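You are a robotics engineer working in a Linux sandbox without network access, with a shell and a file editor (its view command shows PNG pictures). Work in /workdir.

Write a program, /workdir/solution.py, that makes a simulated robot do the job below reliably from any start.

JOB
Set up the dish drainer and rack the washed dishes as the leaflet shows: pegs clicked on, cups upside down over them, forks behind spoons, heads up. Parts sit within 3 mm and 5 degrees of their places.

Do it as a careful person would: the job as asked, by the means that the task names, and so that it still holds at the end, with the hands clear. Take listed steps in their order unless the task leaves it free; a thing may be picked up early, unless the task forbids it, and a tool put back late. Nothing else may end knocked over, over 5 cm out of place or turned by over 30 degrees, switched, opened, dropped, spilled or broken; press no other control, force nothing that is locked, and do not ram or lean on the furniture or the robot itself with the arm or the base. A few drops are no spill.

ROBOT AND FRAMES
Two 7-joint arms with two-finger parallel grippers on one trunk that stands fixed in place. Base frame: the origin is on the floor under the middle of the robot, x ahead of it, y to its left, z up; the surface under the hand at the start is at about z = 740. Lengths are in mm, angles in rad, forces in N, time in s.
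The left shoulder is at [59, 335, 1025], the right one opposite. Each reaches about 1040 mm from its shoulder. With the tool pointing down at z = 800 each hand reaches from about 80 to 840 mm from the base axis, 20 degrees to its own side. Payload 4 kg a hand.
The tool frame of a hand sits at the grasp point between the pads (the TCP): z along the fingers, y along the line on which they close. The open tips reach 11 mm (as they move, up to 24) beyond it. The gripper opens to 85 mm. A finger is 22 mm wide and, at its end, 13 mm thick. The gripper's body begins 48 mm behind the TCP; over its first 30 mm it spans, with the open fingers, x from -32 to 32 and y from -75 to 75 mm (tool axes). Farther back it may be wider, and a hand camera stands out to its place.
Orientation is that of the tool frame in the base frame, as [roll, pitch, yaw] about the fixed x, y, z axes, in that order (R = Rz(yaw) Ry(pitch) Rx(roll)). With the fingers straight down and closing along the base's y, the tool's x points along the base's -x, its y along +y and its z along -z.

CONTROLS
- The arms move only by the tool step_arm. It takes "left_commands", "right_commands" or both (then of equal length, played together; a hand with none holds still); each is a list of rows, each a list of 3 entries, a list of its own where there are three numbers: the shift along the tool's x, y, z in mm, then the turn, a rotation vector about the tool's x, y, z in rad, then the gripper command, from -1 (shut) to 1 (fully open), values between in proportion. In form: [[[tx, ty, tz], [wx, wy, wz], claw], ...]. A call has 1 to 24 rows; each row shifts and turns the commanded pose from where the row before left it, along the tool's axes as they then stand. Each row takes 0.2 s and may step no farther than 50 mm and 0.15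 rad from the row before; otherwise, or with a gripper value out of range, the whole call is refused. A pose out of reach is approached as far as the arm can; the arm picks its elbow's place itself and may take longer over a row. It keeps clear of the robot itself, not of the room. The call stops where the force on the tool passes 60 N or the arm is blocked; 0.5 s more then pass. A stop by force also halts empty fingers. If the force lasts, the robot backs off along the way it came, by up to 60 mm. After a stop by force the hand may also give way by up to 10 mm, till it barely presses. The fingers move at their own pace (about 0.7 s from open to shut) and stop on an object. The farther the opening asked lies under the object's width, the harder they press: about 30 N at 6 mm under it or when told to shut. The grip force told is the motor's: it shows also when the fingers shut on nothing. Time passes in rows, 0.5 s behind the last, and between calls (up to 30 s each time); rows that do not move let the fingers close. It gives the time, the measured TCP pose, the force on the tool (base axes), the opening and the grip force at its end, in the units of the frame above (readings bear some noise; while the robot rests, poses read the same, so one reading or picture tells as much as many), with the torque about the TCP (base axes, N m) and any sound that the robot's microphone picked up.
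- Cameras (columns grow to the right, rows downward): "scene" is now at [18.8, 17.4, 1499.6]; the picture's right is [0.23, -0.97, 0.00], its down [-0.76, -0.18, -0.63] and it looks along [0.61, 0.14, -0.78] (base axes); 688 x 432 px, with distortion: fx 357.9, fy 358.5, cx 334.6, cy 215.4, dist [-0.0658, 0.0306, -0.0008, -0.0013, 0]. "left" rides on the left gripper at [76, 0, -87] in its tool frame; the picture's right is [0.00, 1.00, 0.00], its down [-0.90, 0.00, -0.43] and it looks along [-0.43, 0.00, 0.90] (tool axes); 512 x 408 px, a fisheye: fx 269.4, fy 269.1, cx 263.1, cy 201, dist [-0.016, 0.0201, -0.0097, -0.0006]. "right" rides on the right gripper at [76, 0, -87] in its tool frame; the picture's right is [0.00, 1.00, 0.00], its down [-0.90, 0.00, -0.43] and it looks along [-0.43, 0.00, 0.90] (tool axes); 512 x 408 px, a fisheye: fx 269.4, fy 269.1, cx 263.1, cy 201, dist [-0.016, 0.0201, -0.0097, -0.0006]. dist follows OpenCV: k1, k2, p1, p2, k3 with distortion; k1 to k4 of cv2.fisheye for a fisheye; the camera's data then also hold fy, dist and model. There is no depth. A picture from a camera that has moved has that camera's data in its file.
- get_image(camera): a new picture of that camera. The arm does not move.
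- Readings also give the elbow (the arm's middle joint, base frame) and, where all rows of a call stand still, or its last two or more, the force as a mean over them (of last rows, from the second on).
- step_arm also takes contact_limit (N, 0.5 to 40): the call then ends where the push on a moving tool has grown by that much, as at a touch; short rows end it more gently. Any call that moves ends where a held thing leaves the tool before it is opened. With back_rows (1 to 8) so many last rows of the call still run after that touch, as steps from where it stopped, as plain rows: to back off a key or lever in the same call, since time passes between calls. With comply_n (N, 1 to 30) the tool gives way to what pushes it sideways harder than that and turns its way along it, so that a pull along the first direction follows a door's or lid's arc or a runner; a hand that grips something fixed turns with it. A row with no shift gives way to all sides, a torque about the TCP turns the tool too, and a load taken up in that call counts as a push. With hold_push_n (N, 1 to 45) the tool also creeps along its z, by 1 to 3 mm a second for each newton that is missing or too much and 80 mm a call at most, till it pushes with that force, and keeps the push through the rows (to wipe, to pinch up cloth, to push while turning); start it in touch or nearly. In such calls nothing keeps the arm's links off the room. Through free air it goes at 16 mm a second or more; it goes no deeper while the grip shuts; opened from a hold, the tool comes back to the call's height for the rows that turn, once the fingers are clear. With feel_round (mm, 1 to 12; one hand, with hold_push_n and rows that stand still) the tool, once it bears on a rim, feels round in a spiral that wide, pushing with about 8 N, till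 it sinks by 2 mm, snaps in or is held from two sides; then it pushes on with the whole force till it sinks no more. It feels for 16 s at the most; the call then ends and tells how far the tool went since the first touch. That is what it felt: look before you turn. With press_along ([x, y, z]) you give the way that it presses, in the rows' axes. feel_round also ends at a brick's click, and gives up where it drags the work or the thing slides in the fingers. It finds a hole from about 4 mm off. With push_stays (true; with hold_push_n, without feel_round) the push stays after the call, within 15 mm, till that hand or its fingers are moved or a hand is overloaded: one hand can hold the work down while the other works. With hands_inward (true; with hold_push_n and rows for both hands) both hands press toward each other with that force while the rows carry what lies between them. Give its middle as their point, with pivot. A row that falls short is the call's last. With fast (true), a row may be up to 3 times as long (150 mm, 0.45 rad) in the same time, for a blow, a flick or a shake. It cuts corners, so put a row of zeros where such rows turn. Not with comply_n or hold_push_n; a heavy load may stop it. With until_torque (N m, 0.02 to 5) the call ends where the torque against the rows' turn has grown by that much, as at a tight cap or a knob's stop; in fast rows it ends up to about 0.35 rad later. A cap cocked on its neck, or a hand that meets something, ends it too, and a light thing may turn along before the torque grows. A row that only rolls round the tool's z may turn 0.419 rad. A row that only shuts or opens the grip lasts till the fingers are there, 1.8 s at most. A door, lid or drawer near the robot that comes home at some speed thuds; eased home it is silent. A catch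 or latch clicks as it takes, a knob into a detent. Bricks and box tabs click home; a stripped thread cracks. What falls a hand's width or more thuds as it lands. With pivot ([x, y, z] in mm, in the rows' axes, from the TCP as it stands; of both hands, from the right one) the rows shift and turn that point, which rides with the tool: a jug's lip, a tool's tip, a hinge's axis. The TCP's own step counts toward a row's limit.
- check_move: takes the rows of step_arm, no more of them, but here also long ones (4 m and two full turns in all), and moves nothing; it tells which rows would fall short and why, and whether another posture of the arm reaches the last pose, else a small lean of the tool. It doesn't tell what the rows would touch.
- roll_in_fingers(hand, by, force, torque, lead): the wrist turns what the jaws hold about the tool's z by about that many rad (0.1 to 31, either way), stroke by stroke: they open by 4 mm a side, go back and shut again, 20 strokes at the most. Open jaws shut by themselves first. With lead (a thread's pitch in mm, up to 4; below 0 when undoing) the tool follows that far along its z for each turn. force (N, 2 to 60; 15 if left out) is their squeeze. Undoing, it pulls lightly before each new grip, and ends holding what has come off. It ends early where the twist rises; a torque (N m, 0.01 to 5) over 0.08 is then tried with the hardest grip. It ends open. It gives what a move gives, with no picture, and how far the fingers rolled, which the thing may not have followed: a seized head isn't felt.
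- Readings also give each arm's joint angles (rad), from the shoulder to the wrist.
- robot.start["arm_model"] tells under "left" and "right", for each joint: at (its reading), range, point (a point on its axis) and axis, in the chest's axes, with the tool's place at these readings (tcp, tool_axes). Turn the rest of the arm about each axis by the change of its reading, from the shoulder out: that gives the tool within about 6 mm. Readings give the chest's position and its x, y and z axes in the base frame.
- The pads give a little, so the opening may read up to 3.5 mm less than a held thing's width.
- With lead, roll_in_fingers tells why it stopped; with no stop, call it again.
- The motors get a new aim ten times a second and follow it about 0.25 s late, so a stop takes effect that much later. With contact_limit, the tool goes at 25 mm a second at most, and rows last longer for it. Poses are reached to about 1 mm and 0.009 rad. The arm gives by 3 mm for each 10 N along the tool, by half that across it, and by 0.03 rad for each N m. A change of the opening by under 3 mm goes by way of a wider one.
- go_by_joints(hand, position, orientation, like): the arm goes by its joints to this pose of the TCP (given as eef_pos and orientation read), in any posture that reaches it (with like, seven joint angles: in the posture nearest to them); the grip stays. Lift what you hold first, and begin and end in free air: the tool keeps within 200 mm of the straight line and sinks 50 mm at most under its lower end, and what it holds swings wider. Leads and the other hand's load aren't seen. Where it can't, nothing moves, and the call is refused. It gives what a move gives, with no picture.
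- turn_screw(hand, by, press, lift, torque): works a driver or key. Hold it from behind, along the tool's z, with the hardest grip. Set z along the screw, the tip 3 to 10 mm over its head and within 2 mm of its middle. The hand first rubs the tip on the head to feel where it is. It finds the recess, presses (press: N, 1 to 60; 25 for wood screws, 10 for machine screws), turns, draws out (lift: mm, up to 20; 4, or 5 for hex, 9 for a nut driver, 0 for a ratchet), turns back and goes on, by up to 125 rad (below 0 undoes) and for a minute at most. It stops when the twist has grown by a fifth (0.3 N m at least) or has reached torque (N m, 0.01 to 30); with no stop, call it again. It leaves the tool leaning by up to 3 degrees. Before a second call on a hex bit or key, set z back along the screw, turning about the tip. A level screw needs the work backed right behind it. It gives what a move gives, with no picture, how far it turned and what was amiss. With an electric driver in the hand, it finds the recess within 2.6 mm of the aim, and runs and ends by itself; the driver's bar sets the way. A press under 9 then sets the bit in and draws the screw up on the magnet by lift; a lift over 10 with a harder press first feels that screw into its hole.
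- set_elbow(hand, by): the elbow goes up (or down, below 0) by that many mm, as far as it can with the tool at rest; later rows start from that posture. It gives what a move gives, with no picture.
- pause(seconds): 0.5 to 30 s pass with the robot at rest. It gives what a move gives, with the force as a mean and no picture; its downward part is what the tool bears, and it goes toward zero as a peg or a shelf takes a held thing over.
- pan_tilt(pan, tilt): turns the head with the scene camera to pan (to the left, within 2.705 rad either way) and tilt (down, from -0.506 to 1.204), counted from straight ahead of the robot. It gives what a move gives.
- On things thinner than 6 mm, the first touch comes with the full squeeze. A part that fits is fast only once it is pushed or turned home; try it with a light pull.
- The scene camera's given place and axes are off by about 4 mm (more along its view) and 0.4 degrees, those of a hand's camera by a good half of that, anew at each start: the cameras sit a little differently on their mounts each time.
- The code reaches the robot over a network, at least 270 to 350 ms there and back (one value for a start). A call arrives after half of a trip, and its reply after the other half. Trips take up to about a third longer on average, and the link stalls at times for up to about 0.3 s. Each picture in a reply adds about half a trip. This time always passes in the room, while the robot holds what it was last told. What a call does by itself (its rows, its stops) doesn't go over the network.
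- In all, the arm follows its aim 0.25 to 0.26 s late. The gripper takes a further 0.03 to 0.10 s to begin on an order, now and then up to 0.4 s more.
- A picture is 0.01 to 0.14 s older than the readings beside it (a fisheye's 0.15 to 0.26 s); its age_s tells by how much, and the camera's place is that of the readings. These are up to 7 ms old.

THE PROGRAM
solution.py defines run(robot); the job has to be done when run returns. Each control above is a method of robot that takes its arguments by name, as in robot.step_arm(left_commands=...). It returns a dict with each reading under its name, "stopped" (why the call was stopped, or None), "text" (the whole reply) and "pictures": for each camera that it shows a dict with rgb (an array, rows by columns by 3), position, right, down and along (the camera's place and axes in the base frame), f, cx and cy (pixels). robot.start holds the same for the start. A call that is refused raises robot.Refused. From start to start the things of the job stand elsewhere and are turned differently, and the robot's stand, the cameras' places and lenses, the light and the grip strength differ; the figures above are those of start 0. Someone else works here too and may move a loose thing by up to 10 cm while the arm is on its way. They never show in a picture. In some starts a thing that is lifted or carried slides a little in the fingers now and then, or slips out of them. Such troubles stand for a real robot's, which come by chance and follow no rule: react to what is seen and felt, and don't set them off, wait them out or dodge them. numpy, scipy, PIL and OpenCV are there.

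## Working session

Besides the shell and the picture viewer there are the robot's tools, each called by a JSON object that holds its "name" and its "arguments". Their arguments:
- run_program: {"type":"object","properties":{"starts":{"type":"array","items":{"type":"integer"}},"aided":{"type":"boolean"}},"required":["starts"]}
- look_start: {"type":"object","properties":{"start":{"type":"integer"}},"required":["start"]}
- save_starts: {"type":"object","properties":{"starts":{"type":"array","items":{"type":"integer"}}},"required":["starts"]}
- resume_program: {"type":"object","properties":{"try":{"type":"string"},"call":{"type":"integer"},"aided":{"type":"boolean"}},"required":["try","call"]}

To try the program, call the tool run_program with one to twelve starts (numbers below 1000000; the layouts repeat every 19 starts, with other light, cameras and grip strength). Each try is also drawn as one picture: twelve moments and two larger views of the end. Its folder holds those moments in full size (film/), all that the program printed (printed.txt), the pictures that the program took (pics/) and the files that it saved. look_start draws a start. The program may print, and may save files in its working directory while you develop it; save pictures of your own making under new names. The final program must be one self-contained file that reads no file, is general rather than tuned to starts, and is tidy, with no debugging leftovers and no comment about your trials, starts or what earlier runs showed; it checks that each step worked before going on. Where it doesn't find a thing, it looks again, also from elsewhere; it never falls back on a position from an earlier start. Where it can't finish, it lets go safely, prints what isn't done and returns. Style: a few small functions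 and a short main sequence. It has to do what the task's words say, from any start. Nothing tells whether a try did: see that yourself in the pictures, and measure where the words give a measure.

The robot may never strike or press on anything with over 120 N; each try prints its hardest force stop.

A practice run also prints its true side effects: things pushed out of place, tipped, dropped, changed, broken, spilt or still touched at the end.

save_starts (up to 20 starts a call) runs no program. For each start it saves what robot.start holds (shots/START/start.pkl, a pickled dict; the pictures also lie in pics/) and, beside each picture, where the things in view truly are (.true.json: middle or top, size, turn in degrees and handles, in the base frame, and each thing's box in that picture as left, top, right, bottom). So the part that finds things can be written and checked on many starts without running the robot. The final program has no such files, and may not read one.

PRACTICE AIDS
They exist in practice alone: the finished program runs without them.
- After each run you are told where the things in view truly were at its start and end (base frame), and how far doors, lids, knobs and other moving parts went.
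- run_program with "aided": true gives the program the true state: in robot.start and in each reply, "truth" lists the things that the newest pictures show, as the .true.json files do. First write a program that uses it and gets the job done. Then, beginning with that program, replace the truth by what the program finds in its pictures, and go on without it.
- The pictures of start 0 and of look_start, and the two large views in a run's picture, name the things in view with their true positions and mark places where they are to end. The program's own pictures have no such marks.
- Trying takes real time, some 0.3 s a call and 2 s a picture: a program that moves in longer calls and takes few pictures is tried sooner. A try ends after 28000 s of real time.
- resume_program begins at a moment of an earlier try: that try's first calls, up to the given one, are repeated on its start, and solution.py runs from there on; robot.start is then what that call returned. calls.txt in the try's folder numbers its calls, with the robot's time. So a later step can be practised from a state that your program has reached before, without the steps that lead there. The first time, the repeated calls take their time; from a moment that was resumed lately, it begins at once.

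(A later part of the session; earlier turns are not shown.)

```bash
cd /workdir; cat src/a_geometry.py src/b_models.py src/d_arm.py
```

```text
"""Sets up the dish drainer and racks the dishes in the order of the leaflet.

Every thing is a small geometric model. The head camera finds the models on the table, the
hand cameras fit them exactly (on the table, in the fingers and in their places), and a planner
picks grasps that are in reach and clear of the other things. Lengths are in mm, angles in degrees
(joints in rad), poses are 4 x 4 matrices in the base frame.
"""
import contextlib
import functools
import itertools
from dataclasses import dataclass, field, replace

import cv2
import numpy as np
from scipy.ndimage import gaussian_filter
from scipy.optimize import least_squares
from scipy.spatial import ConvexHull
from scipy.spatial.transform import Rotation

TABLE = 740.0
inv = np.linalg.inv
norm = np.linalg.norm


class Trouble(Exception):
    """A step did not go as planned."""


class Shortfall(Trouble):
    """An arm could not reach a pose."""


# ---------------------------------------------------------------- poses

def shift(x=0.0, y=0.0, z=0.0):
    pose = np.eye(4)
    pose[:3, 3] = x, y, z
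    return pose


def twist(vector):
    """The pose of a shift (first three entries) and a rotation vector in degrees (last three)."""
    pose = shift(*vector[:3])
    pose[:3, :3] = cv2.Rodrigues(np.radians(np.array(vector[3:], float)))[0]
    return pose


def untwist(pose):
    return np.r_[pose[:3, 3], Rotation.from_matrix(pose[:3, :3]).as_rotvec(degrees=True)]


def turn(x=0.0, y=0.0, z=0.0):
    return twist([0, 0, 0, x, y, z])


def spin(axis, angles):
    """Rotation matrices about the y (1) or z (2) axis."""
    i, j = (axis + 1) % 3, (axis + 2) % 3
    matrices = np.zeros(np.shape(angles) + (3, 3))
    matrices[..., axis, axis] = 1
    matrices[..., i, i] = matrices[..., j, j] = np.cos(angles)
    matrices[..., j, i], matrices[..., i, j] = np.sin(angles), -np.sin(angles)
    return matrices


def moved(pose, points):
    return np.asarray(points, float) @ pose[:3, :3].T + pose[:3, 3]


def gap(first, second):
    """Distance and angle between two poses."""
    vector = untwist(inv(first) @ second)
    return norm(vector[:3]), norm(vector[3:])


def between(first, second, share):
    return first @ twist(share * untwist(inv(first) @ second))


def heading(pose):
    return np.degrees(np.arctan2(-pose[0, 1], pose[1, 1]))


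def ramp(values, low, high):
    return np.clip((values - low) / (high - low), 0, 1)


# ---------------------------------------------------------------- shapes

def box(xs, ys, zs):
    return np.array(list(itertools.product(xs, ys, zs)), float)


def ring(radius, z, x=0.0, y=0.0, count=24):
    angles = np.linspace(0, 2 * np.pi, count, endpoint=False)
    return np.c_[x + radius * np.cos(angles), y + radius * np.sin(angles), np.full(count, z)]


def cone(r0, z0, r1, z1, x=0.0, y=0.0):
    count = 8 if max(r0, r1) < 6 else 20
    return np.r_[ring(r0, z0, x, y, count), ring(r1, z1, x, y, count)]


def loop(points):
    return list(zip(points, np.roll(points, -1, axis=0)))


def rectangle(xs, ys, z):
    return loop([(xs[0], ys[0], z), (xs[1], ys[0], z), (xs[1], ys[1], z), (xs[0], ys[1], z)])


def box_edges(xs, ys, zs):
    uprights = [((x, y, zs[0]), (x, y, zs[1])) for x in xs for y in ys]
    return rectangle(xs, ys, zs[0]) + rectangle(xs, ys, zs[1]) + uprights


class Shape:
    """Convex solids, with what a camera sees of them: straight lines, the flanks of upright cones
    (r0, z0, r1, z1, x, y), and level rims (radius, z, normals) that show where just one normal faces the eye."""

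    def __init__(self, solids, lines=(), flanks=(), rims=()):
        self.solids = [np.asarray(solid, float) for solid in solids]
        self.hulls = [ConvexHull(solid) for solid in self.solids]
        self.planes = [np.unique(hull.equations.round(5), axis=0) for hull in self.hulls]
        self.lines, self.flanks, self.rims = lines, flanks, rims
        self.corners = np.concatenate(self.solids)
        self.low, self.high = self.corners.min(0), self.corners.max(0)
        self.middle = (self.low + self.high) / 2
        self.radius = norm(self.corners - self.middle, axis=1).max()

    def skin(self):
        """Points all over the surface."""
        points = []
        for hull in self.hulls:
            spacing = np.clip(hull.area ** 0.5 / 12, 5, 18)
            for a, b, c in hull.points[hull.simplices]:
                steps = int(max(norm(b - a), norm(c - a), norm(c - b)) / spacing) + 1
                i, j = np.triu_indices(steps + 1)
                points.append(a + np.outer(i, b - a) / steps + np.outer(steps - j, c - a) / steps)
        points = np.concatenate(points)
        return points[np.unique((points / 4).round(), axis=0, return_index=True)[1]]

    def distances(self, points):
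        """The distances of the points from the solids, negative inside."""
        return np.min([(points @ planes[:, :3].T + planes[:, 3]).max(1) for planes in self.planes], axis=0)

    def distance(self, points, limit=60.0):
        """The least of the distances, or the limit."""
        points = points[((points > self.low - limit) & (points < self.high + limit)).all(1)]
        return min(limit, self.distances(points).min()) if len(points) else limit

    def hides(self, points, eye, margin):
        """Which of the points lie behind a solid, grown by margin, as seen from the eye."""
        hidden = np.zeros(len(points), bool)
        for planes in self.planes:
            height = points @ planes[:, :3].T + planes[:, 3] - margin
            rate = (eye - points) @ planes[:, :3].T + 1e-9
            enter = np.where(rate < 0, -height / rate, 0).max(1).clip(0)
            leave = np.where(rate > 0, -height / rate, 1).min(1).clip(None, 0.85)
            hidden |= enter < leave
        return hidden

    def edges(self, eye, spacing):
        """Points on the edges that show from the eye, and the edges' directions there."""
        lines = list(self.lines)
        for r0, z0, r1, z1, x, y in self.flanks:
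            slope = (r1 - r0) / (z1 - z0)
            cosine = (r0 + slope * (eye[2] - z0)) / max(np.hypot(eye[0] - x, eye[1] - y), 1e-6)
            for side in (-1, 1) if abs(cosine) < 1 else ():
                angle = np.arctan2(eye[1] - y, eye[0] - x) + side * np.arccos(cosine)
                out = np.array([np.cos(angle), np.sin(angle), 0])
                lines.append([(x, y, z0) + r0 * out, (x, y, z1) + r1 * out])
        for radius, z, normals in self.rims:
            circle = ring(radius, z, count=72)
            facing = np.c_[circle[:, :2] @ eye[:2] / radius - radius, eye[2] - circle[:, 2]] @ np.transpose(normals) > 0
            lines += list(itertools.compress(loop(circle), facing.sum(1) == 1))
        lines = np.array(lines, float)
        spans = lines[:, 1] - lines[:, 0]
        lengths = norm(spans, axis=1)
        marks = np.arange(spacing / 2, lengths.sum(), spacing)
        index = np.searchsorted(lengths.cumsum(), marks)
        directions = spans[index] / lengths[index, None]
        points = lines[index, 1] - directions * (lengths.cumsum()[index] - marks)[:, None]
        shown = ~self.hides(points, eye, -0.4)
        return points[shown], directions[shown]


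class Assembly(Shape):
    """Parts, each a (shape, pose), that move as one."""

    def __init__(self, parts):
        super().__init__([moved(pose, solid) for shape, pose in parts for solid in shape.solids])
        self.parts = parts

    def edges(self, eye, spacing):
        found = [(pose, *shape.edges(moved(inv(pose), eye), spacing)) for shape, pose in self.parts]
        points = np.concatenate([moved(pose, points) for pose, points, _ in found])
        directions = np.concatenate([directions @ pose[:3, :3].T for pose, _, directions in found])
        shown = ~self.hides(points, eye, -0.4)
        return points[shown], directions[shown]


# ---------------------------------------------------------------- the things
# The drainer's frame has its origin on the table under its middle, x to the back and y to the left.

FLOOR = 8.0
STUDS = [(-66.0, y) for y in (120, 40, -40, -120)]
STUD_TOP = 17.0
RACK_PLACE = shift(48, 74, FLOOR)
HOLDER_PLACE = shift(48, -86, FLOOR)
DOWELS = [(x, y) for x in (-32, 32) for y in (-64, -32, 0, 32, 64)]
CELLS = [shift(x, y, 4) for x in (13.75, -13.75) for y in (34.3, 0, -34.3)]


def walls(xs, ys, top, thick=3):
    return ([box((x - thick * (x == xs[1]), x + thick * (x == xs[0])), ys, (0, top)) for x in xs]
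            + [box(xs, (y - thick * (y == ys[1]), y + thick * (y == ys[0])), (0, top)) for y in ys])


def drainer_shape():
    tall, low = ((14.6, 81.4), (-143.6, -28.4), 23), ((5.5, 90.5), (-2.5, 150.5), 12)
    solids = [box((-110, 110), (-165, 165), (0, FLOOR))] + walls((-110, 110), (-165, 165), 18)
    solids += walls(*tall) + walls(*low) + [cone(4, FLOOR, 4, STUD_TOP, x, y) for x, y in STUDS]
    rim = [((x, -153, 18), (x, 153, 18)) for x in (-110, 110)] + [((-98, y, 18), (98, y, 18)) for y in (-165, 165)]
    studs = [line for x, y in STUDS for line in loop(ring(4, STUD_TOP, x, y))]
    return Shape(solids, rim + studs + rectangle(*tall))


def leaflet_shape():
    outline = loop([(0, -210, 4), (0, 210, 4), (153, 210, 264), (153, -210, 264)])
    return Shape([np.r_[box((0, 170), (-210, 210), (0,)), box((153, 170), (-210, 210), (264,))]], outline)


def rest_shape():
    rails = [box((x, x + 10), (-127, 127), (0, 14)) for x in (-72, 0)]
    return Shape(rails + [box((-62, 0), (y, y + 10), (0, 10)) for y in (-126, 116)])


def rack_shape():
    bars = [((x - 6, x + 6), (-72, 72), (0, 12)) for x in (-32, 32)]
    bars += [((-26, 26), (y - 6, y + 6), (0, 12)) for y in (-66, 66)]
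    dowels = [(2.5, 12, 2.5, 76, x, y) for x, y in DOWELS]
    lines = rectangle((-38, 38), (-72, 72), 12) + rectangle((-26, 26), (-60, 60), 12)
    return Shape([box(*bar) for bar in bars] + [cone(*dowel) for dowel in dowels], lines, dowels)


def holder_shape():
    outside = (-29, 29), (-53, 53), (0, 78)
    mouths = [line for x, y in np.array(CELLS)[:, :2, 3] for line in rectangle((x - 12.3, x + 12.3), (y - 15.7, y + 15.7), 78)]
    return Shape([box(*outside)], box_edges(*outside) + mouths)


def round_shape(profile, circles=()):
    """A turned shape from its profile of (radius, height); the circles show as edges besides its outline."""
    flanks = [(*low, *high, 0, 0) for low, high in zip(profile, profile[1:])]
    normals = [(0, -1)] + [(z1 - z0, r0 - r1) for r0, z0, r1, z1, _, _ in flanks] + [(0, 1)]
    rims = [(*corner, normals[i:i + 2]) for i, corner in enumerate(profile)]
    lines = [line for circle in circles for line in loop(ring(*circle, count=72))]
    return Shape([cone(*flank) for flank in flanks], lines, flanks, rims)


def cutlery_shape(head, outline, depth):
    """The handle's end is the origin; z runs up to the head and y across the width."""
    handle = (-4, 4), (-5.7, 5.7), (0, 93)
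    neck = [((0, y, 95), (0, y, 113)) for y in (-3, 3)]
    slab = np.r_[[(x, y, z) for x in (-depth / 2, depth / 2) for _, y, z in head]]
    solids = [box(*handle), box((-1.5, 1.5), (-3, 3), (93, 114)), slab]
    return Shape(solids, box_edges(*handle) + neck + outline)


def fork_shape():
    sides = [[(0, s * 3, 113.5), (0, s * 10.5, 120.5), (0, s * 10.5, 128), (0, s * 9.3, 155)] for s in (-1, 1)]
    outline = [line for side in sides for line in zip(side, side[1:])]
    outline += [((0, y - 1.4, 127.7), (0, y + 1.4, 127.7)) for y in (-5.85, 0, 5.85)]
    return cutlery_shape(sides[0] + sides[1], outline, 0.6)


def spoon_shape():
    bowl = [(0, 13 * y, 134.5 + 20.5 * z) for y, z, _ in ring(1, 0)]
    return cutlery_shape(bowl, loop(bowl), 3)


def plate_shape():
    inner, outer = ring(49, 12.5, count=16), ring(64.5, 20.5, count=16)
    sectors = np.stack([inner, outer, np.roll(inner, 1, 0), np.roll(outer, 1, 0)], 1)
    solids = [cone(40, 0, 49, 14)] + [np.r_[sector, sector + (0, 0, 1.5)] for sector in sectors]
    return Shape(solids, rims=[(62, 20.6, [(-1, 1)]), (64.5, 23, [(1, -1)])])


@dataclass(eq=False)
class Kind:
    """A sort of thing. Stances are the ways it stands ready, mishaps the ways it may lie after a fall;
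    each is a pose over the table with the range of headings to look for."""
    name: str
    count: int
    colour: str
    shape: Shape
    stances: list
    mishaps: list = field(default_factory=list)


UPRIGHT = np.eye(4)
ROUND, HALF_TURN, FULL_TURN = (0, 1), (-90, 90), (-180, 180)
FLAT = shift(-77.5, 0, 4) @ turn(y=90)
CUP_OVER = shift(z=72) @ turn(x=180)
PEG_LYING = shift(-30, 0, 11) @ turn(y=95)
HOLDER_LYING = shift(-39, 0, 29) @ turn(y=90)
ON_REST = shift(z=14) @ FLAT
DRAINER = Kind('drainer', 1, 'grey', drainer_shape(), [(UPRIGHT, (-48, 49))])
LEAFLET = Kind('leaflet', 1, 'pale', leaflet_shape(), [])
REST = Kind('cutlery rest', 1, 'beech', rest_shape(), [])
PLATE = Kind('plate', 4, 'white', plate_shape(), [(UPRIGHT, ROUND)])
CUP = Kind('cup', 4, 'blue', round_shape([(21.2, 0), (23.2, 2.8), (28.9, 72)], [(21.2, 0), (25.9, 72)]),
           [(UPRIGHT, ROUND), (CUP_OVER, ROUND)], [(shift(-36, 0, 22) @ turn(y=84.8), FULL_TURN)])
HOLDER = Kind('cutlery holder', 1, 'pale', holder_shape(), [(UPRIGHT, HALF_TURN)], [(HOLDER_LYING, FULL_TURN)])
FORK = Kind('fork', 3, 'pale', fork_shape(), [(ON_REST, (-45, 46))], [(FLAT, FULL_TURN)])
SPOON = Kind('spoon', 3, 'pale', spoon_shape(), FORK.stances, FORK.mishaps)
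CUTLERY = [FORK, SPOON]
PEG = Kind('peg', 4, 'pale', round_shape([(11, 0), (9.6, 12), (8, 12.7), (6.3, 54), (3.1, 60)], [(8, 12.7)]),
           [(UPRIGHT, ROUND)], [(PEG_LYING, FULL_TURN)])
RACK = Kind('plate rack', 1, 'beech', rack_shape(), [(UPRIGHT, HALF_TURN)])
TURNED = [PLATE, CUP, PEG]


@dataclass(eq=False)
class Thing:
    """grain is the size of a pixel in the best picture of the thing."""
    kind: Kind
    pose: np.ndarray
    placed: bool = False
    grain: float = np.inf
    fallen: bool = False

    @property
    def middle(self):
        return moved(self.pose, self.kind.shape.middle)


def finger_tip(opening):
    """How far the finger tips reach beyond the TCP."""
    return np.sqrt(57.15 ** 2 - (opening / 2 - 5.5) ** 2) - 33.0


@functools.lru_cache(maxsize=None)
def hand_shape(*openings):
    """The gripper with its camera and wrist in the tool frame, with fingers at each of the openings."""
    solids = [np.r_[box((-20, 20), (-13, 13), (-48,)), box((-32, 32), (-41, 41), (-78, -95))],
              cone(38, -150, 38, -95), cone(42, -310, 42, -150), box((-57, -35), (-18, 18), (-120, -81)),
              box((35, 98), (-18, 18), (-117, -89)), box((30, 83), (-48, 48), (-173, -147))]
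    for opening, side in itertools.product(openings, (-1, 1)):
        tip, half = finger_tip(opening), opening / 2
        knuckle = np.interp(opening, [0, 40, 85], [55, 60, 61]), np.interp(opening, [0, 40, 85], [-63, -73, -87])

        def plate(width, *corners):
            return [(x, side * y, z) for x in (-width, width) for y, z in corners]
        solids += [plate(11, (half, tip), (half + 9.5, tip), (half + 13, tip - 6), (half + 13, tip - 38),
                         (half, tip - 38)),
                   plate(17, (half + 2, tip - 38), (half + 13, tip - 30), (half + 37, tip - 33),
                         (knuckle[0] + 7, knuckle[1]), (knuckle[0], knuckle[1] - 7), (8, -80))]
    return Shape(solids)


# ---------------------------------------------------------------- the arms

UPPER_ARM, FOREARM, HAND = 420.8, 314.4, 309.5
TRUNK = 125.0
JOINT_LOW = np.array([-3.05, -2.19, -3.05, 0.04, -3.05, -2.04, -3.05])
JOINT_HIGH = np.array([3.05, 2.19, 3.05, 2.53, 3.05, 2.04, 3.05])
DOWN = turn(x=180)


def hand_pose(point, azimuth, lean):
    """Fingers down at the point, leaning towards the azimuth, with the camera on that side."""
    return shift(*point) @ turn(z=azimuth) @ turn(y=-lean) @ DOWN


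class Arm:
    def __init__(self, robot, side):
        self.robot, self.side = robot, side
        self.outward = 1 if side == 'left' else -1
        self.signs = np.array([-1, 1, 1, 1, 1, 1, 1] if side == 'left' else [1, 1, -1, 1, -1, 1, -1])
        self.shoulder = np.array(robot.start['chest position']) + (60, 330 * self.outward, 0)
        self.bias = np.zeros(3)
        self.claw, self.clicked, self.tried = 1.0, False, []
        self.load = self.held = self.grasp = None
        self.read(robot.start)
        self.camera = inv(self.pose) @ camera_pose(robot.start['pictures'][side])

    def read(self, reply):
        self.pose = shift(*(reply[f'{self.side}_eef_pos'] + self.bias))
        self.pose[:3, :3] = Rotation.from_euler('xyz', reply[f'{self.side}_orientation']).as_matrix()
        self.joints = np.array(reply[f'{self.side}_joint angles'])
        self.opening = reply[f'{self.side}_opening']
        self.force = np.array(reply[f'{self.side}_wrist_force'])
        if self.load:
            self.load.pose = self.pose @ self.held
        return reply

    @property
    def shape(self):
        return hand_shape(int(np.clip(round(self.opening), 0, 85)))

    def tool_pose(self, joints):
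        a = joints * self.signs
        upper = spin(2, a[0]) @ spin(1, a[1]) @ spin(2, a[2])
        fore = upper @ spin(1, a[3])
        pose = np.eye(4)
        pose[:3, :3] = fore @ spin(2, a[4]) @ spin(1, a[5]) @ spin(2, a[6] + np.pi)
        pose[:3, 3] = self.shoulder + UPPER_ARM * upper[:, 2] + FOREARM * fore[:, 2] + HAND * pose[:3, 2]
        return pose

    def postures(self, pose):
        """Joint angles for the pose, for several places of the elbow and both of the wrist, and their strain."""
        swivel = np.radians(np.arange(-75, 76, 15))
        wrist = pose[:3, 3] - HAND * pose[:3, 2] - self.shoulder
        reach = norm(wrist)
        along = wrist / reach
        up = np.array([0, 0, 1]) - along[2] * along
        aside = (np.outer(np.cos(swivel), up) + np.outer(np.sin(swivel), np.cross(along, up))) / norm(up)
        cosine = np.clip((UPPER_ARM ** 2 + reach ** 2 - FOREARM ** 2) / (2 * UPPER_ARM * reach), -1, 1)
        elbow = cosine * along + np.sqrt(1 - cosine ** 2) * aside
        a = np.zeros((len(swivel), 7))
        a[:, 0], a[:, 1] = np.arctan2(elbow[:, 1], elbow[:, 0]), np.arccos(elbow[:, 2].clip(-1, 1))
        axes = spin(2, a[:, 0]) @ spin(1, a[:, 1])
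        fore = np.einsum('nji,nj->ni', axes, wrist - UPPER_ARM * elbow)
        a[:, 2], a[:, 3] = np.arctan2(fore[:, 1], fore[:, 0]), np.arctan2(norm(fore[:, :2], axis=1), fore[:, 2])
        rest = (axes @ spin(2, a[:, 2]) @ spin(1, a[:, 3])).transpose(0, 2, 1) @ pose[:3, :3]
        a[:, 4], a[:, 5] = np.arctan2(rest[:, 1, 2], rest[:, 0, 2]), np.arccos(rest[:, 2, 2].clip(-1, 1))
        a[:, 6] = np.arctan2(-rest[:, 2, 1], rest[:, 2, 0])
        flipped = a * (1, 1, 1, 1, 1, -1, 1) - np.pi * np.sign(a) * (0, 0, 0, 0, 1, 0, 1)
        joints = np.r_[a, flipped] * self.signs
        margin = np.minimum(joints - JOINT_LOW, JOINT_HIGH - joints)
        strain = (np.tile(swivel, 2) ** 2 + 3 * (ramp(-margin / (.6, .4, .6, .45, .8, .5, .9), -1, 0) ** 2).sum(1)
                  + 4 * ramp(-joints[:, 3], -0.9, -0.2) ** 2 + 2 * ramp(-np.abs(joints[:, 5]), -0.45, 0) ** 2
                  + 2 * ramp(-self.outward * np.arctan2(wrist[1], wrist[0]), 0.5, 1.5))
        within_limits = (margin > (.1, .1, .1, .06, .2, .1, .2)).all(1) & (joints[:, 3] > 0.25)
        return joints, np.where(within_limits & (norm((wrist + self.shoulder)[:2]) > TRUNK), strain, np.inf)

    def posture(self, poses, near=None, weight=0.1):
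        """The easiest joint angles at the first pose from which the others are reached too, and their strain."""
        options = [self.postures(pose) for pose in poses]
        joints = options[0][0]
        strain = np.max([strain + 100 * (np.abs(other - joints).max(1) > 2) for other, strain in options], axis=0)
        near = self.joints if near is None else near
        strain = strain + weight * np.abs(joints - near).sum(1) + 2.5 * (joints[:, 5] * near[5] < 0)
        return joints[strain.argmin()], strain.min() if strain.min() < 100 else np.inf

    def joints_after(self, pose):
        """The joint angles with which a straight move to a pose nearby would end."""
        changes = (self.postures(pose)[0] - self.joints + np.pi) % (2 * np.pi) - np.pi
        return self.joints + changes[norm(changes, axis=1).argmin()]

    def step(self, rows, **options):
        reply = self.read(self.robot.step_arm(**{f'{self.side}_commands': rows}, **options))
        self.clicked |= 'snap' in reply['text']
        return reply

    def row(self, way):
        """The command row of a shift in the base frame."""
        return [(way @ self.pose[:3, :3]).tolist(), [0, 0, 0], self.claw]

    @property
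    def still(self):
        return self.row(np.zeros(3))

    def wait(self, count=1):
        self.step([self.still] * count)

    def glide(self, target, stride=30.0, touch=None):
        """Goes straight to the target; tells whether it was stopped on the way."""
        while True:
            total = untwist(inv(self.pose) @ target)
            count = int(max(norm(total[:3]) / stride, norm(total[3:]) / 6)) + 1
            rows = [[(turn(*-total[3:] * i / count)[:3, :3] @ total[:3] / count).tolist(),
                     np.radians(total[3:] / count).tolist(), self.claw] for i in range(count)]
            rows.append(self.still)
            stopped = self.step(rows[:24], **({'contact_limit': touch} if touch else {}))['stopped']
            if stopped or len(rows) <= 25:
                return bool(stopped)

    def go(self, target, stride=30.0, within=2.5, touch=None):
        """Goes straight to the target through free air."""
        for attempt in range(3):
            if self.glide(between(self.pose, target, 0.7) if attempt else target, stride, touch):
                raise Trouble(f'the {self.side} hand was stopped on its way')
            distance, angle = gap(self.pose, target)
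            if distance < within and angle < 1:
                return
        if distance > 4 or angle > 2:
            raise Shortfall(f'the {self.side} hand fell short')

    def swing(self, pose, joints, splits=3):
        """Goes to the pose by the joints; where the robot finds no way, in shorter parts, and these straight at last."""
        angles = Rotation.from_matrix(pose[:3, :3]).as_euler('xyz')
        try:
            reply = self.robot.go_by_joints(hand=self.side, position=(pose[:3, 3] - self.bias).tolist(),
                                            orientation=angles.tolist(), like=joints.tolist())
        except self.robot.Refused:
            if not splits:
                return self.go(pose)
            halfway = (self.joints + joints) / 2
            self.swing(self.tool_pose(halfway), halfway, splits - 1)
            return self.swing(pose, joints, splits - 1)
        if self.read(reply)['stopped']:
            raise Trouble(f'the {self.side} arm was stopped: {reply["stopped"]}')

    def jaws(self, opening):
        self.claw = float(np.clip(opening / 42.5 - 1, -1, 1))
        self.wait()

    def open_for(self, grasp):
        self.grasp = grasp
        self.jaws(grasp.opening)

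    def look(self):
        data = self.robot.get_image(camera=self.side)['pictures'][self.side]
        return Picture(data, self.pose @ self.camera, (self.shape, self.pose))
```

```bash
cd /workdir; cat src/c_vision.py
```

```text
# ---------------------------------------------------------------- seeing

PLANAR = np.array([1, 1, 0, 0, 0, 1])
CUBE = 4.0
WORK_AREA = np.mgrid[150:1101:20, -700:801:20, 740:741].reshape(3, -1).T.astype(float)


def sample(image, pixels):
    pixels = np.asarray(pixels, np.float32)
    return cv2.remap(image, pixels[..., 0], pixels[..., 1], cv2.INTER_LINEAR, borderMode=cv2.BORDER_REPLICATE)


def camera_pose(data):
    return np.r_[np.transpose([data['right'], data['down'], data['along'], data['position']]), [[0, 0, 0, 1]]]


class Picture:
    """A camera's picture with its pose; hand is the (shape, pose) of the gripper that blocks its view."""

    def __init__(self, data, pose, hand=None):
        self.data, self.pose, self.hand = data, pose, hand
        self.size = np.array(data['rgb'].shape[1::-1])
        rgb = cv2.GaussianBlur(data['rgb'].astype(np.float32), (0, 0), 0.7) + 4
        red, green, blue = rgb.transpose(2, 0, 1)
        light = rgb.mean(2)
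        warm, yellow = np.log(red / blue), np.log(green / np.sqrt(red * blue))
        wood = self.wood_colour(np.dstack([warm, yellow, light]))
        self.cool, self.yellow, self.light = wood[0] - warm, yellow - wood[1], light / wood[2]
        self.level = cv2.GaussianBlur(light, (0, 0), 3) + 20
        whiteness = np.maximum(np.minimum(red, blue), 0.65 * wood[2])
        self.channels = np.dstack([light, light * self.cool, light * self.yellow.clip(-0.01), whiteness])

    def wood_colour(self, colours):
        pixels = self.project(WORK_AREA[(np.abs(WORK_AREA[:, :2] - (620, 50)) < (300, 480)).all(1)])
        seen = sample(colours, pixels[self.inside(pixels)][None])[0] if self.inside(pixels).any() else colours[0]
        wood = seen[(seen[:, 0] > 0.4) & (seen[:, 2] > 40)]
        return np.median(wood, axis=0) if len(wood) > 15 else np.array([0.58, 0.05, 110])

    @property
    def eye(self):
        return self.pose[:3, 3]

    def project(self, points, pose=None):
        x, y, z = np.moveaxis(moved(inv(self.pose if pose is None else pose), points), -1, 0)
        k = self.data['dist']
        if self.data['model'] == 'fisheye':
            radius = np.hypot(x, y) + 1e-9
            angle = np.arctan2(radius, z)
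            scale = angle * np.polyval([k[3], k[2], k[1], k[0], 1], np.minimum(angle * angle, 1.7)) / radius
            u, v = x * scale, y * scale
        else:
            x, y = x / np.maximum(z, 1), y / np.maximum(z, 1)
            square = np.minimum(x * x + y * y, 2.5)
            scale = np.polyval([k[4], k[1], k[0], 1], square)
            u = x * scale + 2 * k[2] * x * y + k[3] * (square + 2 * x * x)
            v = y * scale + 2 * k[3] * x * y + k[2] * (square + 2 * y * y)
        return np.stack([u * self.data['f'] + self.data['cx'], v * self.data['fy'] + self.data['cy']], -1)

    def point_at(self, pixel, near):
        """The point at the height of near that shows at the pixel."""
        point = np.array(near, float)
        for _ in range(3):
            at, *steps = self.project(point + [[0, 0, 0], [1, 0, 0], [0, 1, 0]])
            point[:2] += np.linalg.lstsq((steps - at).T, pixel - at, rcond=None)[0]
        return point

    def inside(self, pixels, border=4):
        within = ((pixels > border) & (pixels < self.size - 1 - border)).all(-1)
        if self.data['model'] == 'fisheye':
            within &= norm(pixels - (self.data['cx'], self.data['cy']), axis=-1) < 0.98 * self.data['f']
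        return within

    def pixel_size(self, point):
        return norm(point - self.eye) / self.data['f']

    def colour_map(self, colour):
        """How well each pixel, from 0 to 1, has the colour of a kind of thing."""
        if colour == 'beech':
            return ramp(self.yellow, 0.006, 0.022)
        foreign = ramp(self.cool, 0.12, 0.3)
        grey = ramp(self.cool, 0.6, 0.65) * ramp(-self.light, -1.6, -1.35)
        return {'foreign': foreign,
                'grey': grey * ramp(-self.cool, -0.9, -0.8) * ramp(self.light, 0.3, 0.5),
                'pale': foreign * (1 - grey) * ramp(self.light, 0.4, 0.6) * ramp(-self.cool, -0.9, -0.75),
                'white': foreign * ramp(self.light, 1.0, 1.4),
                'blue': np.maximum(ramp(self.cool, 0.75, 0.9), 0.8 * foreign * ramp(-self.light, -1.0, -0.8))
                * ramp(self.light, 0.25, 0.4)}[colour]

    @functools.lru_cache(maxsize=4)
    def contrast(self, colour):
        """The channels in which the edges of a thing of that colour stand out."""
        return self.channels * np.float32({'beech': [1, 0.7, 9, 0], 'white': [0, 0, 0, 1.3]}.get(colour, [0.7, 1, 0, 0]))

    @functools.lru_cache(maxsize=4)
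    def gradients(self, colour):
        smooth = cv2.GaussianBlur(self.contrast(colour), (0, 0), 1.2)
        dy, dx = (part / self.level[..., None] for part in np.gradient(smooth, axis=(0, 1)))
        return np.dstack([(dx * dx).sum(2), 2 * (dx * dy).sum(2), (dy * dy).sum(2)])

    def edginess(self, points, normals, colour):
        """For each row of points: how well they lie on edges that run across the normals."""
        tensor, (nx, ny) = sample(self.gradients(colour), self.project(points)), normals.T
        slope = np.sqrt((tensor * np.c_[nx * nx, nx * ny, ny * ny]).sum(2).clip(0))
        return (slope / (slope + 0.06)).mean(1)

    def silhouette(self, shape, pose):
        mask = np.zeros(self.size[::-1], np.uint8)
        corners = moved(pose, shape.corners)
        pixels = np.c_[self.project(corners).clip(-2000, 2000) * 16, (corners - self.eye) @ self.pose[:3, 2]].astype(np.int32)
        for solid in np.split(pixels, np.cumsum([len(solid) for solid in shape.solids])[:-1]):
            if solid[:, 2].min() > 0:
                cv2.fillConvexPoly(mask, cv2.convexHull(solid[:, :2].copy()), 1, shift=4)
        return mask

    def outline(self, shape, pose, others=(), spacing=2.5):
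        """The model's edge points in view, their normals in the picture, and the share that is in view."""
        size = self.pixel_size(moved(pose, shape.middle))
        points, directions = shape.edges(moved(inv(pose), self.eye), spacing * size)
        if shape is CUP.shape and pose[2, 2] > 0.9:  # its lower wall mirrors the table and has no edge
            points, directions = points[points[:, 2] > 40], directions[points[:, 2] > 40]
        points, directions = moved(pose, points), directions @ pose[:3, :3].T
        pixels = self.project(points)
        shown = self.inside(pixels)
        for other, where in [(thing.kind.shape, thing.pose) for thing in others]:
            towards, to_other = moved(pose, shape.middle) - self.eye, moved(where, other.middle) - self.eye
            nearest = towards * np.clip(to_other @ towards / (towards @ towards), 0, 1)
            if norm(to_other - nearest) < other.radius + shape.radius:
                shown &= ~other.hides(moved(inv(where), points), moved(inv(where), self.eye), -0.4)
        if self.hand:
            shown &= ~self.hand[0].hides(moved(inv(self.hand[1]), points), moved(inv(self.hand[1]), self.eye), 1.5)
        tangents = self.project(points + directions) - pixels
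        shown &= norm(tangents, axis=1) * size > 0.2
        normals = tangents[:, ::-1] * (1, -1) / (norm(tangents, axis=1, keepdims=True) + 1e-9)
        return points[shown], normals[shown], shown.mean() if len(shown) else 0.0

    def nearest_edges(self, pixels, normals, colour, reach):
        """How far along its normal each pixel lies from an edge, and how distinct that edge is."""
        steps = np.arange(-reach - 1, reach + 1.1, 0.5)
        profile = sample(self.contrast(colour), pixels[:, None] + steps[:, None] * normals[:, None])
        slope = norm(profile[:, 2:] - profile[:, :-2], axis=2) / sample(self.level, pixels[:, None])
        left, centre, right = slope[:, :-2], slope[:, 1:-1], slope[:, 2:]
        merit = np.sqrt(centre) * ((centre >= left) & (centre >= right)) * np.exp(-(steps[2:-2] / reach) ** 2)
        best = np.arange(len(pixels)), merit.argmax(1)
        fine = 0.25 * (left - right)[best] / np.minimum((left + right - 2 * centre)[best], -1e-6)
        return steps[2:-2][best[1]] + fine.clip(-0.5, 0.5), ramp(centre[best], 0.025, 0.07) * (merit[best] > 0)


@dataclass
class Fit:
    pose: np.ndarray
    match: float
    in_view: float


def nudged(pose, frame, vector):
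    return frame @ twist(vector) @ inv(frame) @ pose


def search(picture, kind, start, frame, spans, others):
    """The pose on a grid around start (spans along and about the frame's axes) that lies best on edges."""
    points, normals, _ = picture.outline(kind.shape, start, others, 4)
    if len(points) < 8:
        return start
    keep = np.linspace(0, len(points) - 1, min(len(points), 140)).astype(int)
    local = moved(inv(frame), points[keep])
    step = 1.6 * picture.pixel_size(points.mean(0))
    steps = np.r_[[step] * 3, [np.degrees(step / norm(local, axis=1).mean())] * 3]
    axes = [np.linspace(-span, span, 2 * int(min(span / size + 0.6, 14)) + 1) if span > size / 2 else [0.0]
            for span, size in zip(spans, steps)]
    offsets = np.array(list(itertools.product(*axes[:3])))
    best = -1, None
    for angles in itertools.product(*axes[3:]):
        places = moved(frame, moved(turn(*angles), local) + offsets[:, None])
        distance = norm(np.c_[offsets, np.tile(angles, (len(offsets), 1))] / np.maximum(spans, 1e-6), axis=1)
        scores = picture.edginess(places, normals[keep], kind.colour) - 0.015 * distance ** 2
        if scores.max() > best[0]:
            best = scores.max(), np.r_[offsets[scores.argmax()], angles]
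    return nudged(start, frame, best[1])


def edge_misses(picture, kind, points, normals, frame, reach):
    """The points' distances from edges, how distinct these are, and how the distances change as the frame moves."""
    pixels = picture.project(points)
    rates = [((picture.project(moved(nudged(np.eye(4), frame, 0.1 * axis), points)) - pixels) * normals).sum(1) * 10
             for axis in np.eye(6)]
    return *picture.nearest_edges(pixels, normals, kind.colour, reach), np.transpose(rates)


def refine(pictures, kind, pose, frame, slack, others):
    """Pulls the model onto the nearest edges; slack tells how freely it moves in each of the frame's axes."""
    total, stiffness = np.zeros(6), 1 / np.maximum(slack, 1e-4) ** 2
    for reach in (4, 3, 2, 2, 1.5, 1.5):
        outlines = [picture.outline(kind.shape, pose, others) for picture in pictures]
        misses = [edge_misses(picture, kind, points, normals, frame, reach)
                  for picture, (points, normals, _) in zip(pictures, outlines) if len(points) >= 8]
        if not misses:
            return Fit(pose, 0.0, 0.0)
        offsets, strength, rates = map(np.concatenate, zip(*misses))
        step = np.zeros(6)
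        for _ in range(4):
            weights = min(1, 20 * len(misses) / len(rates)) * strength / (1 + ((offsets - rates @ step) / (0.3 * reach)) ** 2)
            step = np.linalg.solve(rates.T * weights @ rates + np.diag(stiffness),
                                   rates.T * weights @ offsets - stiffness * total)
        total += step
        pose = nudged(pose, frame, step)
    match = (strength * ramp(-np.abs(offsets), -1.5, -0.8)).mean()
    return Fit(pose, match, np.mean([in_view for _, _, in_view in outlines]))


def track(picture, kind, pose, frame, spans, others):
    """Fits a thing that is expected at the pose, but may have moved within the spans."""
    stayed = refine([picture], kind, pose, frame, spans / np.where(spans > 1, 40, 3), others)
    start = search(picture, kind, pose, frame, spans * (spans > 1), others)
    slid = refine([picture], kind, start, frame, spans / 3, others)
    return slid if slid.match * min(slid.in_view / max(stayed.in_view, 0.01), 1) > stayed.match + 0.12 else stayed


def is_round(kind, pose):
    return kind in TURNED and abs(pose[2, 2]) > 0.95


def fit_standing(picture, kind, start, others, reach=12, angle=5):
    """Fits a thing that rests on a level surface."""
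    frame = shift(*moved(start, kind.shape.middle))
    spans = PLANAR * np.repeat([reach, 0 if is_round(kind, start) else angle], 3)
    return refine([picture], kind, search(picture, kind, start, frame, spans, others), frame, spans, others)


def best_reading(picture, kind, pose, others, reach, angle):
    """The best fit, and its kind, for a standing thing. From afar a fork looks like a spoon, and a cup alike both ways up."""
    readings = [(other, pose) for other in CUTLERY] if kind in CUTLERY else [(kind, pose)]
    if kind is CUP and is_round(kind, pose):
        readings.append((kind, pose @ CUP_OVER))
    fits = [(fit_standing(picture, kind, pose, others, reach, angle), kind) for kind, pose in readings]
    return max(fits, key=lambda item: item[0].match + 0.025 * (item[1] is kind))


def fit_in_cell(pictures, kind, cell, others):
    """Fits a piece of cutlery that stands in a cell of the holder, upright or tipped. The last picture sees it aslant."""
    fits = []
    for roll, pitch in itertools.product((0, -7.5, 7.5), (0, -6.5, 6.5)):
        start = cell @ turn(roll, pitch)
        frame, spans = start @ shift(z=75), np.array([3, 1.5, 0, 2 * bool(roll), 4 * bool(pitch), 0])
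        fits.append(refine(pictures, kind, search(pictures[-1], kind, start, frame, spans, others), frame, spans / 2, others))
    return max(fits, key=lambda fit: fit.match)


def blobs(picture, kind, stances, wanted, unwanted):
    """Poses at which the kind's silhouette covers wanted pixels, with few unwanted ones round it."""
    found = []
    for (stance, headings), (x, y) in itertools.product(stances, WORK_AREA[(WORK_AREA[:, :2] % 120 < 20).all(1), :2]):
        middle = moved(stance, kind.shape.middle)
        centre = np.array([x, y, TABLE]) + middle
        half = int(min(80 / picture.pixel_size(centre), 150))
        u, v = picture.project(centre).round().astype(int)
        window = wanted[max(v - half, 0):max(v + half, 0), max(u - half, 0):max(u + half, 0)]
        if window.sum() * picture.pixel_size(centre) ** 2 < 0.3 * kind.shape.radius ** 2:
            continue
        for yaw in np.arange(*headings, np.clip(900 // kind.shape.radius, 6, 20)):
            pose = shift(*centre) @ turn(z=yaw) @ shift(*-middle) @ stance
            scores = cover_scores(picture.silhouette(kind.shape, pose), wanted, unwanted, half)
            peaks = (scores > 0.3) & (scores == cv2.dilate(scores, np.ones((5, 5))))
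            found += [(scores[row, column], pose, centre, (column - half, row - half))
                      for row, column in zip(*np.nonzero(peaks))]
    for _, pose, centre, offset in sorted(found, key=lambda item: -item[0]):
        yield shift(*(picture.point_at(picture.project(centre) + offset, centre) - centre)) @ pose


def cover_scores(mask, wanted, unwanted, half=0):
    """How well the mask covers a blob, for all shifts by up to half pixels."""
    around = cv2.dilate(mask, np.ones((7, 7), np.uint8))
    u, v, width, height = cv2.boundingRect(around)
    if mask.sum() < 12:
        return np.zeros((2 * half + 1, 2 * half + 1), np.float32)
    scores = 0
    for image, kernel, sign in ((wanted, mask, 1), (unwanted, around - mask, -1)):
        kernel = kernel[v:v + height, u:u + width].astype(np.float32)
        patch = cv2.getRectSubPix(image, (width + 2 * half, height + 2 * half), (u + (width - 1) / 2, v + (height - 1) / 2))
        scores = scores + sign * cv2.matchTemplate(patch, kernel / max(kernel.sum(), 1), cv2.TM_CCORR)
    return scores


def overlap(first, second):
    points = moved(inv(first.pose) @ second.pose, second.kind.shape.skin)
    return first.kind.shape.distance(points) < -3.5 and not (first.kind is HOLDER and second.kind in CUTLERY)


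def missing(group, things):
    return sum(kind.count for kind in group) - sum(thing.kind in group for thing in things)


def find_things(picture, kinds, things, mishaps=False):
    """Adds to things those of the kinds that are missing from it and show in the picture."""
    for group in kinds:
        colour = group[0].colour
        wanted = picture.colour_map(colour)
        unwanted = picture.colour_map(colour if colour == 'beech' else 'foreign')

        def explain(thing):
            unexplained = 1 - cv2.dilate(picture.silhouette(thing.kind.shape, thing.pose), np.ones((3, 3)))
            unwanted[:] *= unexplained
            if thing.kind is not DRAINER:
                wanted[:] *= unexplained
            elif colour == 'blue':
                wanted[:] *= np.maximum(unexplained, picture.cool > 0.8)

        if not missing(group, things):
            continue
        for thing in things:
            explain(thing)
        lead, tried = group[0], []
        for pose in blobs(picture, lead, lead.stances + lead.mishaps * mishaps, wanted, unwanted):
            if not missing(group, things) or len(tried) > 12 * len(group):
                break
            if any(gap(pose, old)[0] < 12 and gap(pose, old)[1] < 20 for old in tried):
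                continue
            if cover_scores(picture.silhouette(lead.shape, pose), wanted, unwanted).item() < 0.3:
                continue
            tried.append(pose)
            fit, kind = best_reading(picture, lead, pose, things, 8, 6)
            thing = Thing(kind, fit.pose)
            if fit.match > 0.5 and fit.in_view > 0.4 and not any(overlap(old, thing) for old in things):
                things.append(thing)
                explain(thing)


def coloured_space(pictures, kind, things, origin):
    """For a block of cubes over the table: how well each shows the kind's colour in all pictures.
    Known things, and patches too broad for the kind, count neither for nor against it."""
    points = np.moveaxis(np.mgrid[:100, :100, :40], 0, -1) * CUBE + origin
    space = np.ones(points.shape[:3])
    bodies = [(thing.kind.shape, thing.pose) for thing in things
              if thing.kind is not DRAINER and (thing.kind is not REST or kind is RACK)]
    for picture in pictures:
        image = picture.colour_map(kind.colour)
        breadth = int((np.median(kind.shape.high - kind.shape.low) + 20) * 1.3 / picture.pixel_size(points[50, 50, 0]))
        unknown = cv2.morphologyEx(np.uint8(image > 0.4), cv2.MORPH_OPEN, np.ones((breadth | 1, breadth | 1)))
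        for shape, pose in bodies + [picture.hand]:
            unknown |= picture.silhouette(shape, pose)
        image[cv2.dilate(unknown, np.ones((3, 3))) > 0] = 0.3
        pixels = picture.project(points).reshape(100, -1, 2)
        shown = np.where(picture.inside(pixels), sample(cv2.GaussianBlur(image, (0, 0), 1.2), pixels), 0.3)
        space *= 0.1 + 0.9 * shown.reshape(space.shape)
    return space ** (1.5 / len(pictures))


def climb(poses, points, score, sizes):
    """Moves each pose at random, by steps of the given sizes, wherever that raises the score of its points."""
    random, middle = np.random.default_rng(0), points.mean(0)
    radius, best = norm(points - middle, axis=1).mean(), np.full(len(poses), -np.inf)
    for size in np.r_[0, sizes]:
        trials, steps = poses.copy(), size * random.normal(size=(2, len(poses), 3))
        trials[:, :3, :3] = Rotation.from_rotvec(steps[0] / radius).as_matrix() @ poses[:, :3, :3]
        trials[:, :3, 3] += (poses - trials)[:, :3, :3] @ middle + steps[1]
        scores = score(points @ trials[:, :3, :3].transpose(0, 2, 1) + trials[:, None, :3, 3])
        poses, best = np.where((scores > best)[:, None, None], trials, poses), np.maximum(scores, best)
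    return poses[np.argsort(-best)]


def random_turns(kind, count, random):
    """Rotations for a thing that has fallen: most of them near a stance, with any heading, the others any way."""
    stances = random.choice([stance[:3, :3] for stance, _ in kind.stances + kind.mishaps], count)
    tilts = random.normal(size=(count, 3)) * random.choice([0.1, 0.25, 2], (count, 1))
    return spin(2, random.uniform(0, 2 * np.pi, count)) @ Rotation.from_rotvec(tilts).as_matrix() @ stances


def rough_poses(pictures, kind, point, things):
    """Different poses round the point in which the kind just fills a space that has its colour."""
    origin, shape = np.array([point[0] - 50 * CUBE, point[1] - 50 * CUBE, TABLE]), kind.shape
    space, random = coloured_space(pictures, kind, things, origin), np.random.default_rng(0)
    floored, around = np.pad(space, [(0, 0), (0, 0), (1, 0)]), random.uniform(shape.low - 9, shape.high + 9, (9000, 3))
    points = np.r_[random.choice(shape.skin, 100), random.choice(around[np.abs(shape.distances(around) - 7) < 2], 100)]
    weights = np.repeat([0.01, -0.008], 100)

    def filling(places):
        index = ((places - origin) / CUBE + (0.5, 0.5, 1.5)).astype(int).clip(0, np.array(floored.shape) - 1)
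        hover = np.abs(places[:, :100, 2].min(1) - TABLE)
        return floored[index[..., 0], index[..., 1], index[..., 2]] @ weights - 0.002 * hover

    odds = (space - gaussian_filter(space, shape.radius / 3 / CUBE, mode='nearest')).clip(0) ** 3
    odds = (odds * np.exp(-np.arange(40) * CUBE / shape.radius)).ravel() + 1e-9
    seeds = origin + CUBE * np.transpose(np.unravel_index(random.choice(space.size, 15000, p=odds / odds.sum()), space.shape))
    poses = np.tile(np.eye(4), (len(seeds), 1, 1))
    poses[:, :3, :3] = random_turns(kind, len(seeds), random)
    poses[:, :3, 3] = seeds - np.einsum('nij,nj->ni', poses[:, :3, :3], random.choice(shape.skin, len(seeds)))
    poses = climb(climb(poses, points, filling, [])[:400], points, filling, np.geomspace(shape.radius / 8, 0.7, 200))
    found, ends = [], np.outer([shape.low[2], shape.high[2]], (0, 0, 1))
    for pose in poses:
        if not any(norm(moved(pose, ends) - moved(old, ends), axis=1).max() < 8 + shape.radius / 10 and
                   (kind in TURNED + CUTLERY or abs(pose[:3, 1] @ old[:3, 1]) > 0.9) for old in found):
            found.append(pose)
            yield pose


def settled(kind, pose, leeway=2):
    """The pose rolled level (or on edge) about the thing's own axis, and put exactly into a stance that it is nearly in."""
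    if kind in TURNED or kind in CUTLERY and abs(pose[2, 2]) < 0.8:
        roll = np.degrees(np.arctan2(-pose[2, 1], -pose[2, 0]))
        pose = pose @ turn(z=roll + 90 * (kind in CUTLERY and abs(roll % 180 - 90) < 20))
    elif kind is HOLDER and pose[2, 0] > 0.7:
        pose = pose @ turn(z=180)
    middle = shift(*kind.shape.middle)
    for stance, _ in kind.stances + kind.mishaps:
        guess = turn(z=heading(pose) - heading(stance)) @ stance
        guess = shift(*(pose @ middle - guess @ middle)[:2, 3], TABLE) @ guess
        distance, angle = gap(guess @ middle, pose @ middle)
        if distance < leeway and angle < 2 * leeway:
            return guess
    return pose


def fit_freely(pictures, kind, pose, others):
    """Fits a thing in all its six freedoms to pictures from several sides."""
    pose = settled(kind, pose)
    views = [(picture, *picture.outline(kind.shape, pose, others, 7)[:2]) for picture in pictures]
    views = [view for view in views if len(view[1]) > 4]

    def edginess(places):
        parts = np.split(places, np.cumsum([len(points) for _, points, _ in views]), axis=1)
        return sum(picture.edginess(part, normals, kind.colour) for (picture, _, normals), part in zip(views, parts))

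    if len(views) < 2:
        return Fit(pose, 0.0, 0.0)
    points = moved(inv(pose), np.concatenate([points for _, points, _ in views]))
    pose = settled(kind, climb(np.tile(pose, (30, 1, 1)), points, edginess, np.geomspace(3, 0.5, 40))[0])
    return refine(pictures, kind, pose, shift(*moved(pose, kind.shape.middle)), np.full(6, 10), others)


def variants(kind, pose):
    """Poses that a fit may be a misreading of: in a stance near it, end for end, rolled over or slid along."""
    middle = shift(*kind.shape.middle)
    changes = [turn(x=180), shift(z=8), shift(z=-8)] + [turn(z=90)] * (kind in CUTLERY)
    return [settled(kind, pose, 10)] + [pose @ middle @ change @ inv(middle) for change in changes]


def has_bright_handle(pictures, pose):
    handle = moved(pose, np.outer(range(8, 90, 4), (0, 0, 1)))
    return np.median([sample(picture.light, picture.project(handle)[None]) for picture in pictures]) > 1.1


def has_ends(pictures, thing, others):
    """Tells a piece of cutlery from a long edge, which fits as well further along."""
    frame, slack = thing.pose @ shift(z=77), np.array([1, 1, 0, 1, 1, 1])
    here, *along = (refine(pictures, thing.kind, thing.pose @ shift(z=z), frame, slack, others).match for z in (0, -25, 25))
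    return here > max(along) + 0.09


def find_fallen(pictures, kinds, point, things):
    """The thing of one of the kinds that rests round the point in whatever way, or None."""
    poses, found = itertools.islice(rough_poses(pictures, kinds[0], point, things), 10), []
    for count in (2, 1, 0):
        for pose, kind in itertools.product(poses, kinds):
            fit = fit_freely(pictures, kind, pose, things)
            rests = -4.5 < clearance([(kind.shape, settled(kind, fit.pose))], things) < 5
            if fit.in_view > 0.3 and rests and (kind not in CUTLERY or has_bright_handle(pictures, fit.pose)):
                unlikely = kind is HOLDER and fit.pose[2, 2] < -0.9
                found.append((fit.match * fit.in_view ** 0.3 - 0.15 * unlikely, fit, kind))
        found.sort(key=lambda item: -item[0])
        poses = [pose for _, fit, kind in found[:count] for pose in variants(kind, fit.pose)]
    likely = (Thing(kind, settled(kind, fit.pose), grain=1.0, fallen=True) for _, fit, kind in found if fit.match > 0.6)
    return next((thing for thing in likely if thing.kind not in CUTLERY or has_ends(pictures, thing, things)), None)


def find_in_cells(pictures, holder, things):
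    """The piece of cutlery that stands in the holder and is not among the things, or None."""
    cells = [holder.pose @ cell for cell in CELLS]
    fits = [(fit_in_cell(pictures, kind, cell, things), kind) for cell in cells for kind in CUTLERY
            if not any(thing.kind in CUTLERY and gap(thing.pose, cell)[0] < 15 for thing in things)]
    fits.sort(key=lambda item: -item[0].match)
    return next((Thing(kind, fit.pose, grain=1.0, fallen=True) for fit, kind in fits if fit.match > 0.55), None)


def find_leaflet(picture, drainer):
    """The leaflet stands behind the drainer."""
    start = shift(*drainer.pose[:3, 3]) @ shift(210, 40)
    start = search(picture, LEAFLET, start, start, PLANAR * np.repeat([95, 18], 3), [])
    return fit_standing(picture, LEAFLET, start, [], 12, 3)


def stud_spot(picture, point):
    """The middle of the bright stud top that shows near the point, or None."""
    pixel, half = picture.project(point), int(9 / picture.pixel_size(point)) + 2
    for _ in range(2):
        if not picture.inside(pixel, half + 1):
            return None
        u, v = np.mgrid[-half:half + 1, -half:half + 1] + pixel.round().astype(int)[:, None, None]
        patch = picture.data['rgb'][v, u].mean(2)
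        floor = np.median(patch)
        if patch.max() < 1.35 * floor:
            return None
        weights = ramp((patch - floor) / (patch.max() - floor), 0.5, 0.8)
        pixel = np.array([np.average(u, weights=weights), np.average(v, weights=weights)])
    return pixel if patch.min() > 0.45 * floor else None


def stud_spots(picture, drainer):
    """Pairs of a stud's top in the drainer's frame and its pixel."""
    pose = fit_standing(picture, DRAINER, drainer.pose, [], 25, 3).pose
    tops = [np.array([x, y, STUD_TOP]) for x, y in STUDS]
    spots = [(top, stud_spot(picture, moved(pose, top))) for top in tops]
    return [(top, pixel) for top, pixel in spots if pixel is not None]
```

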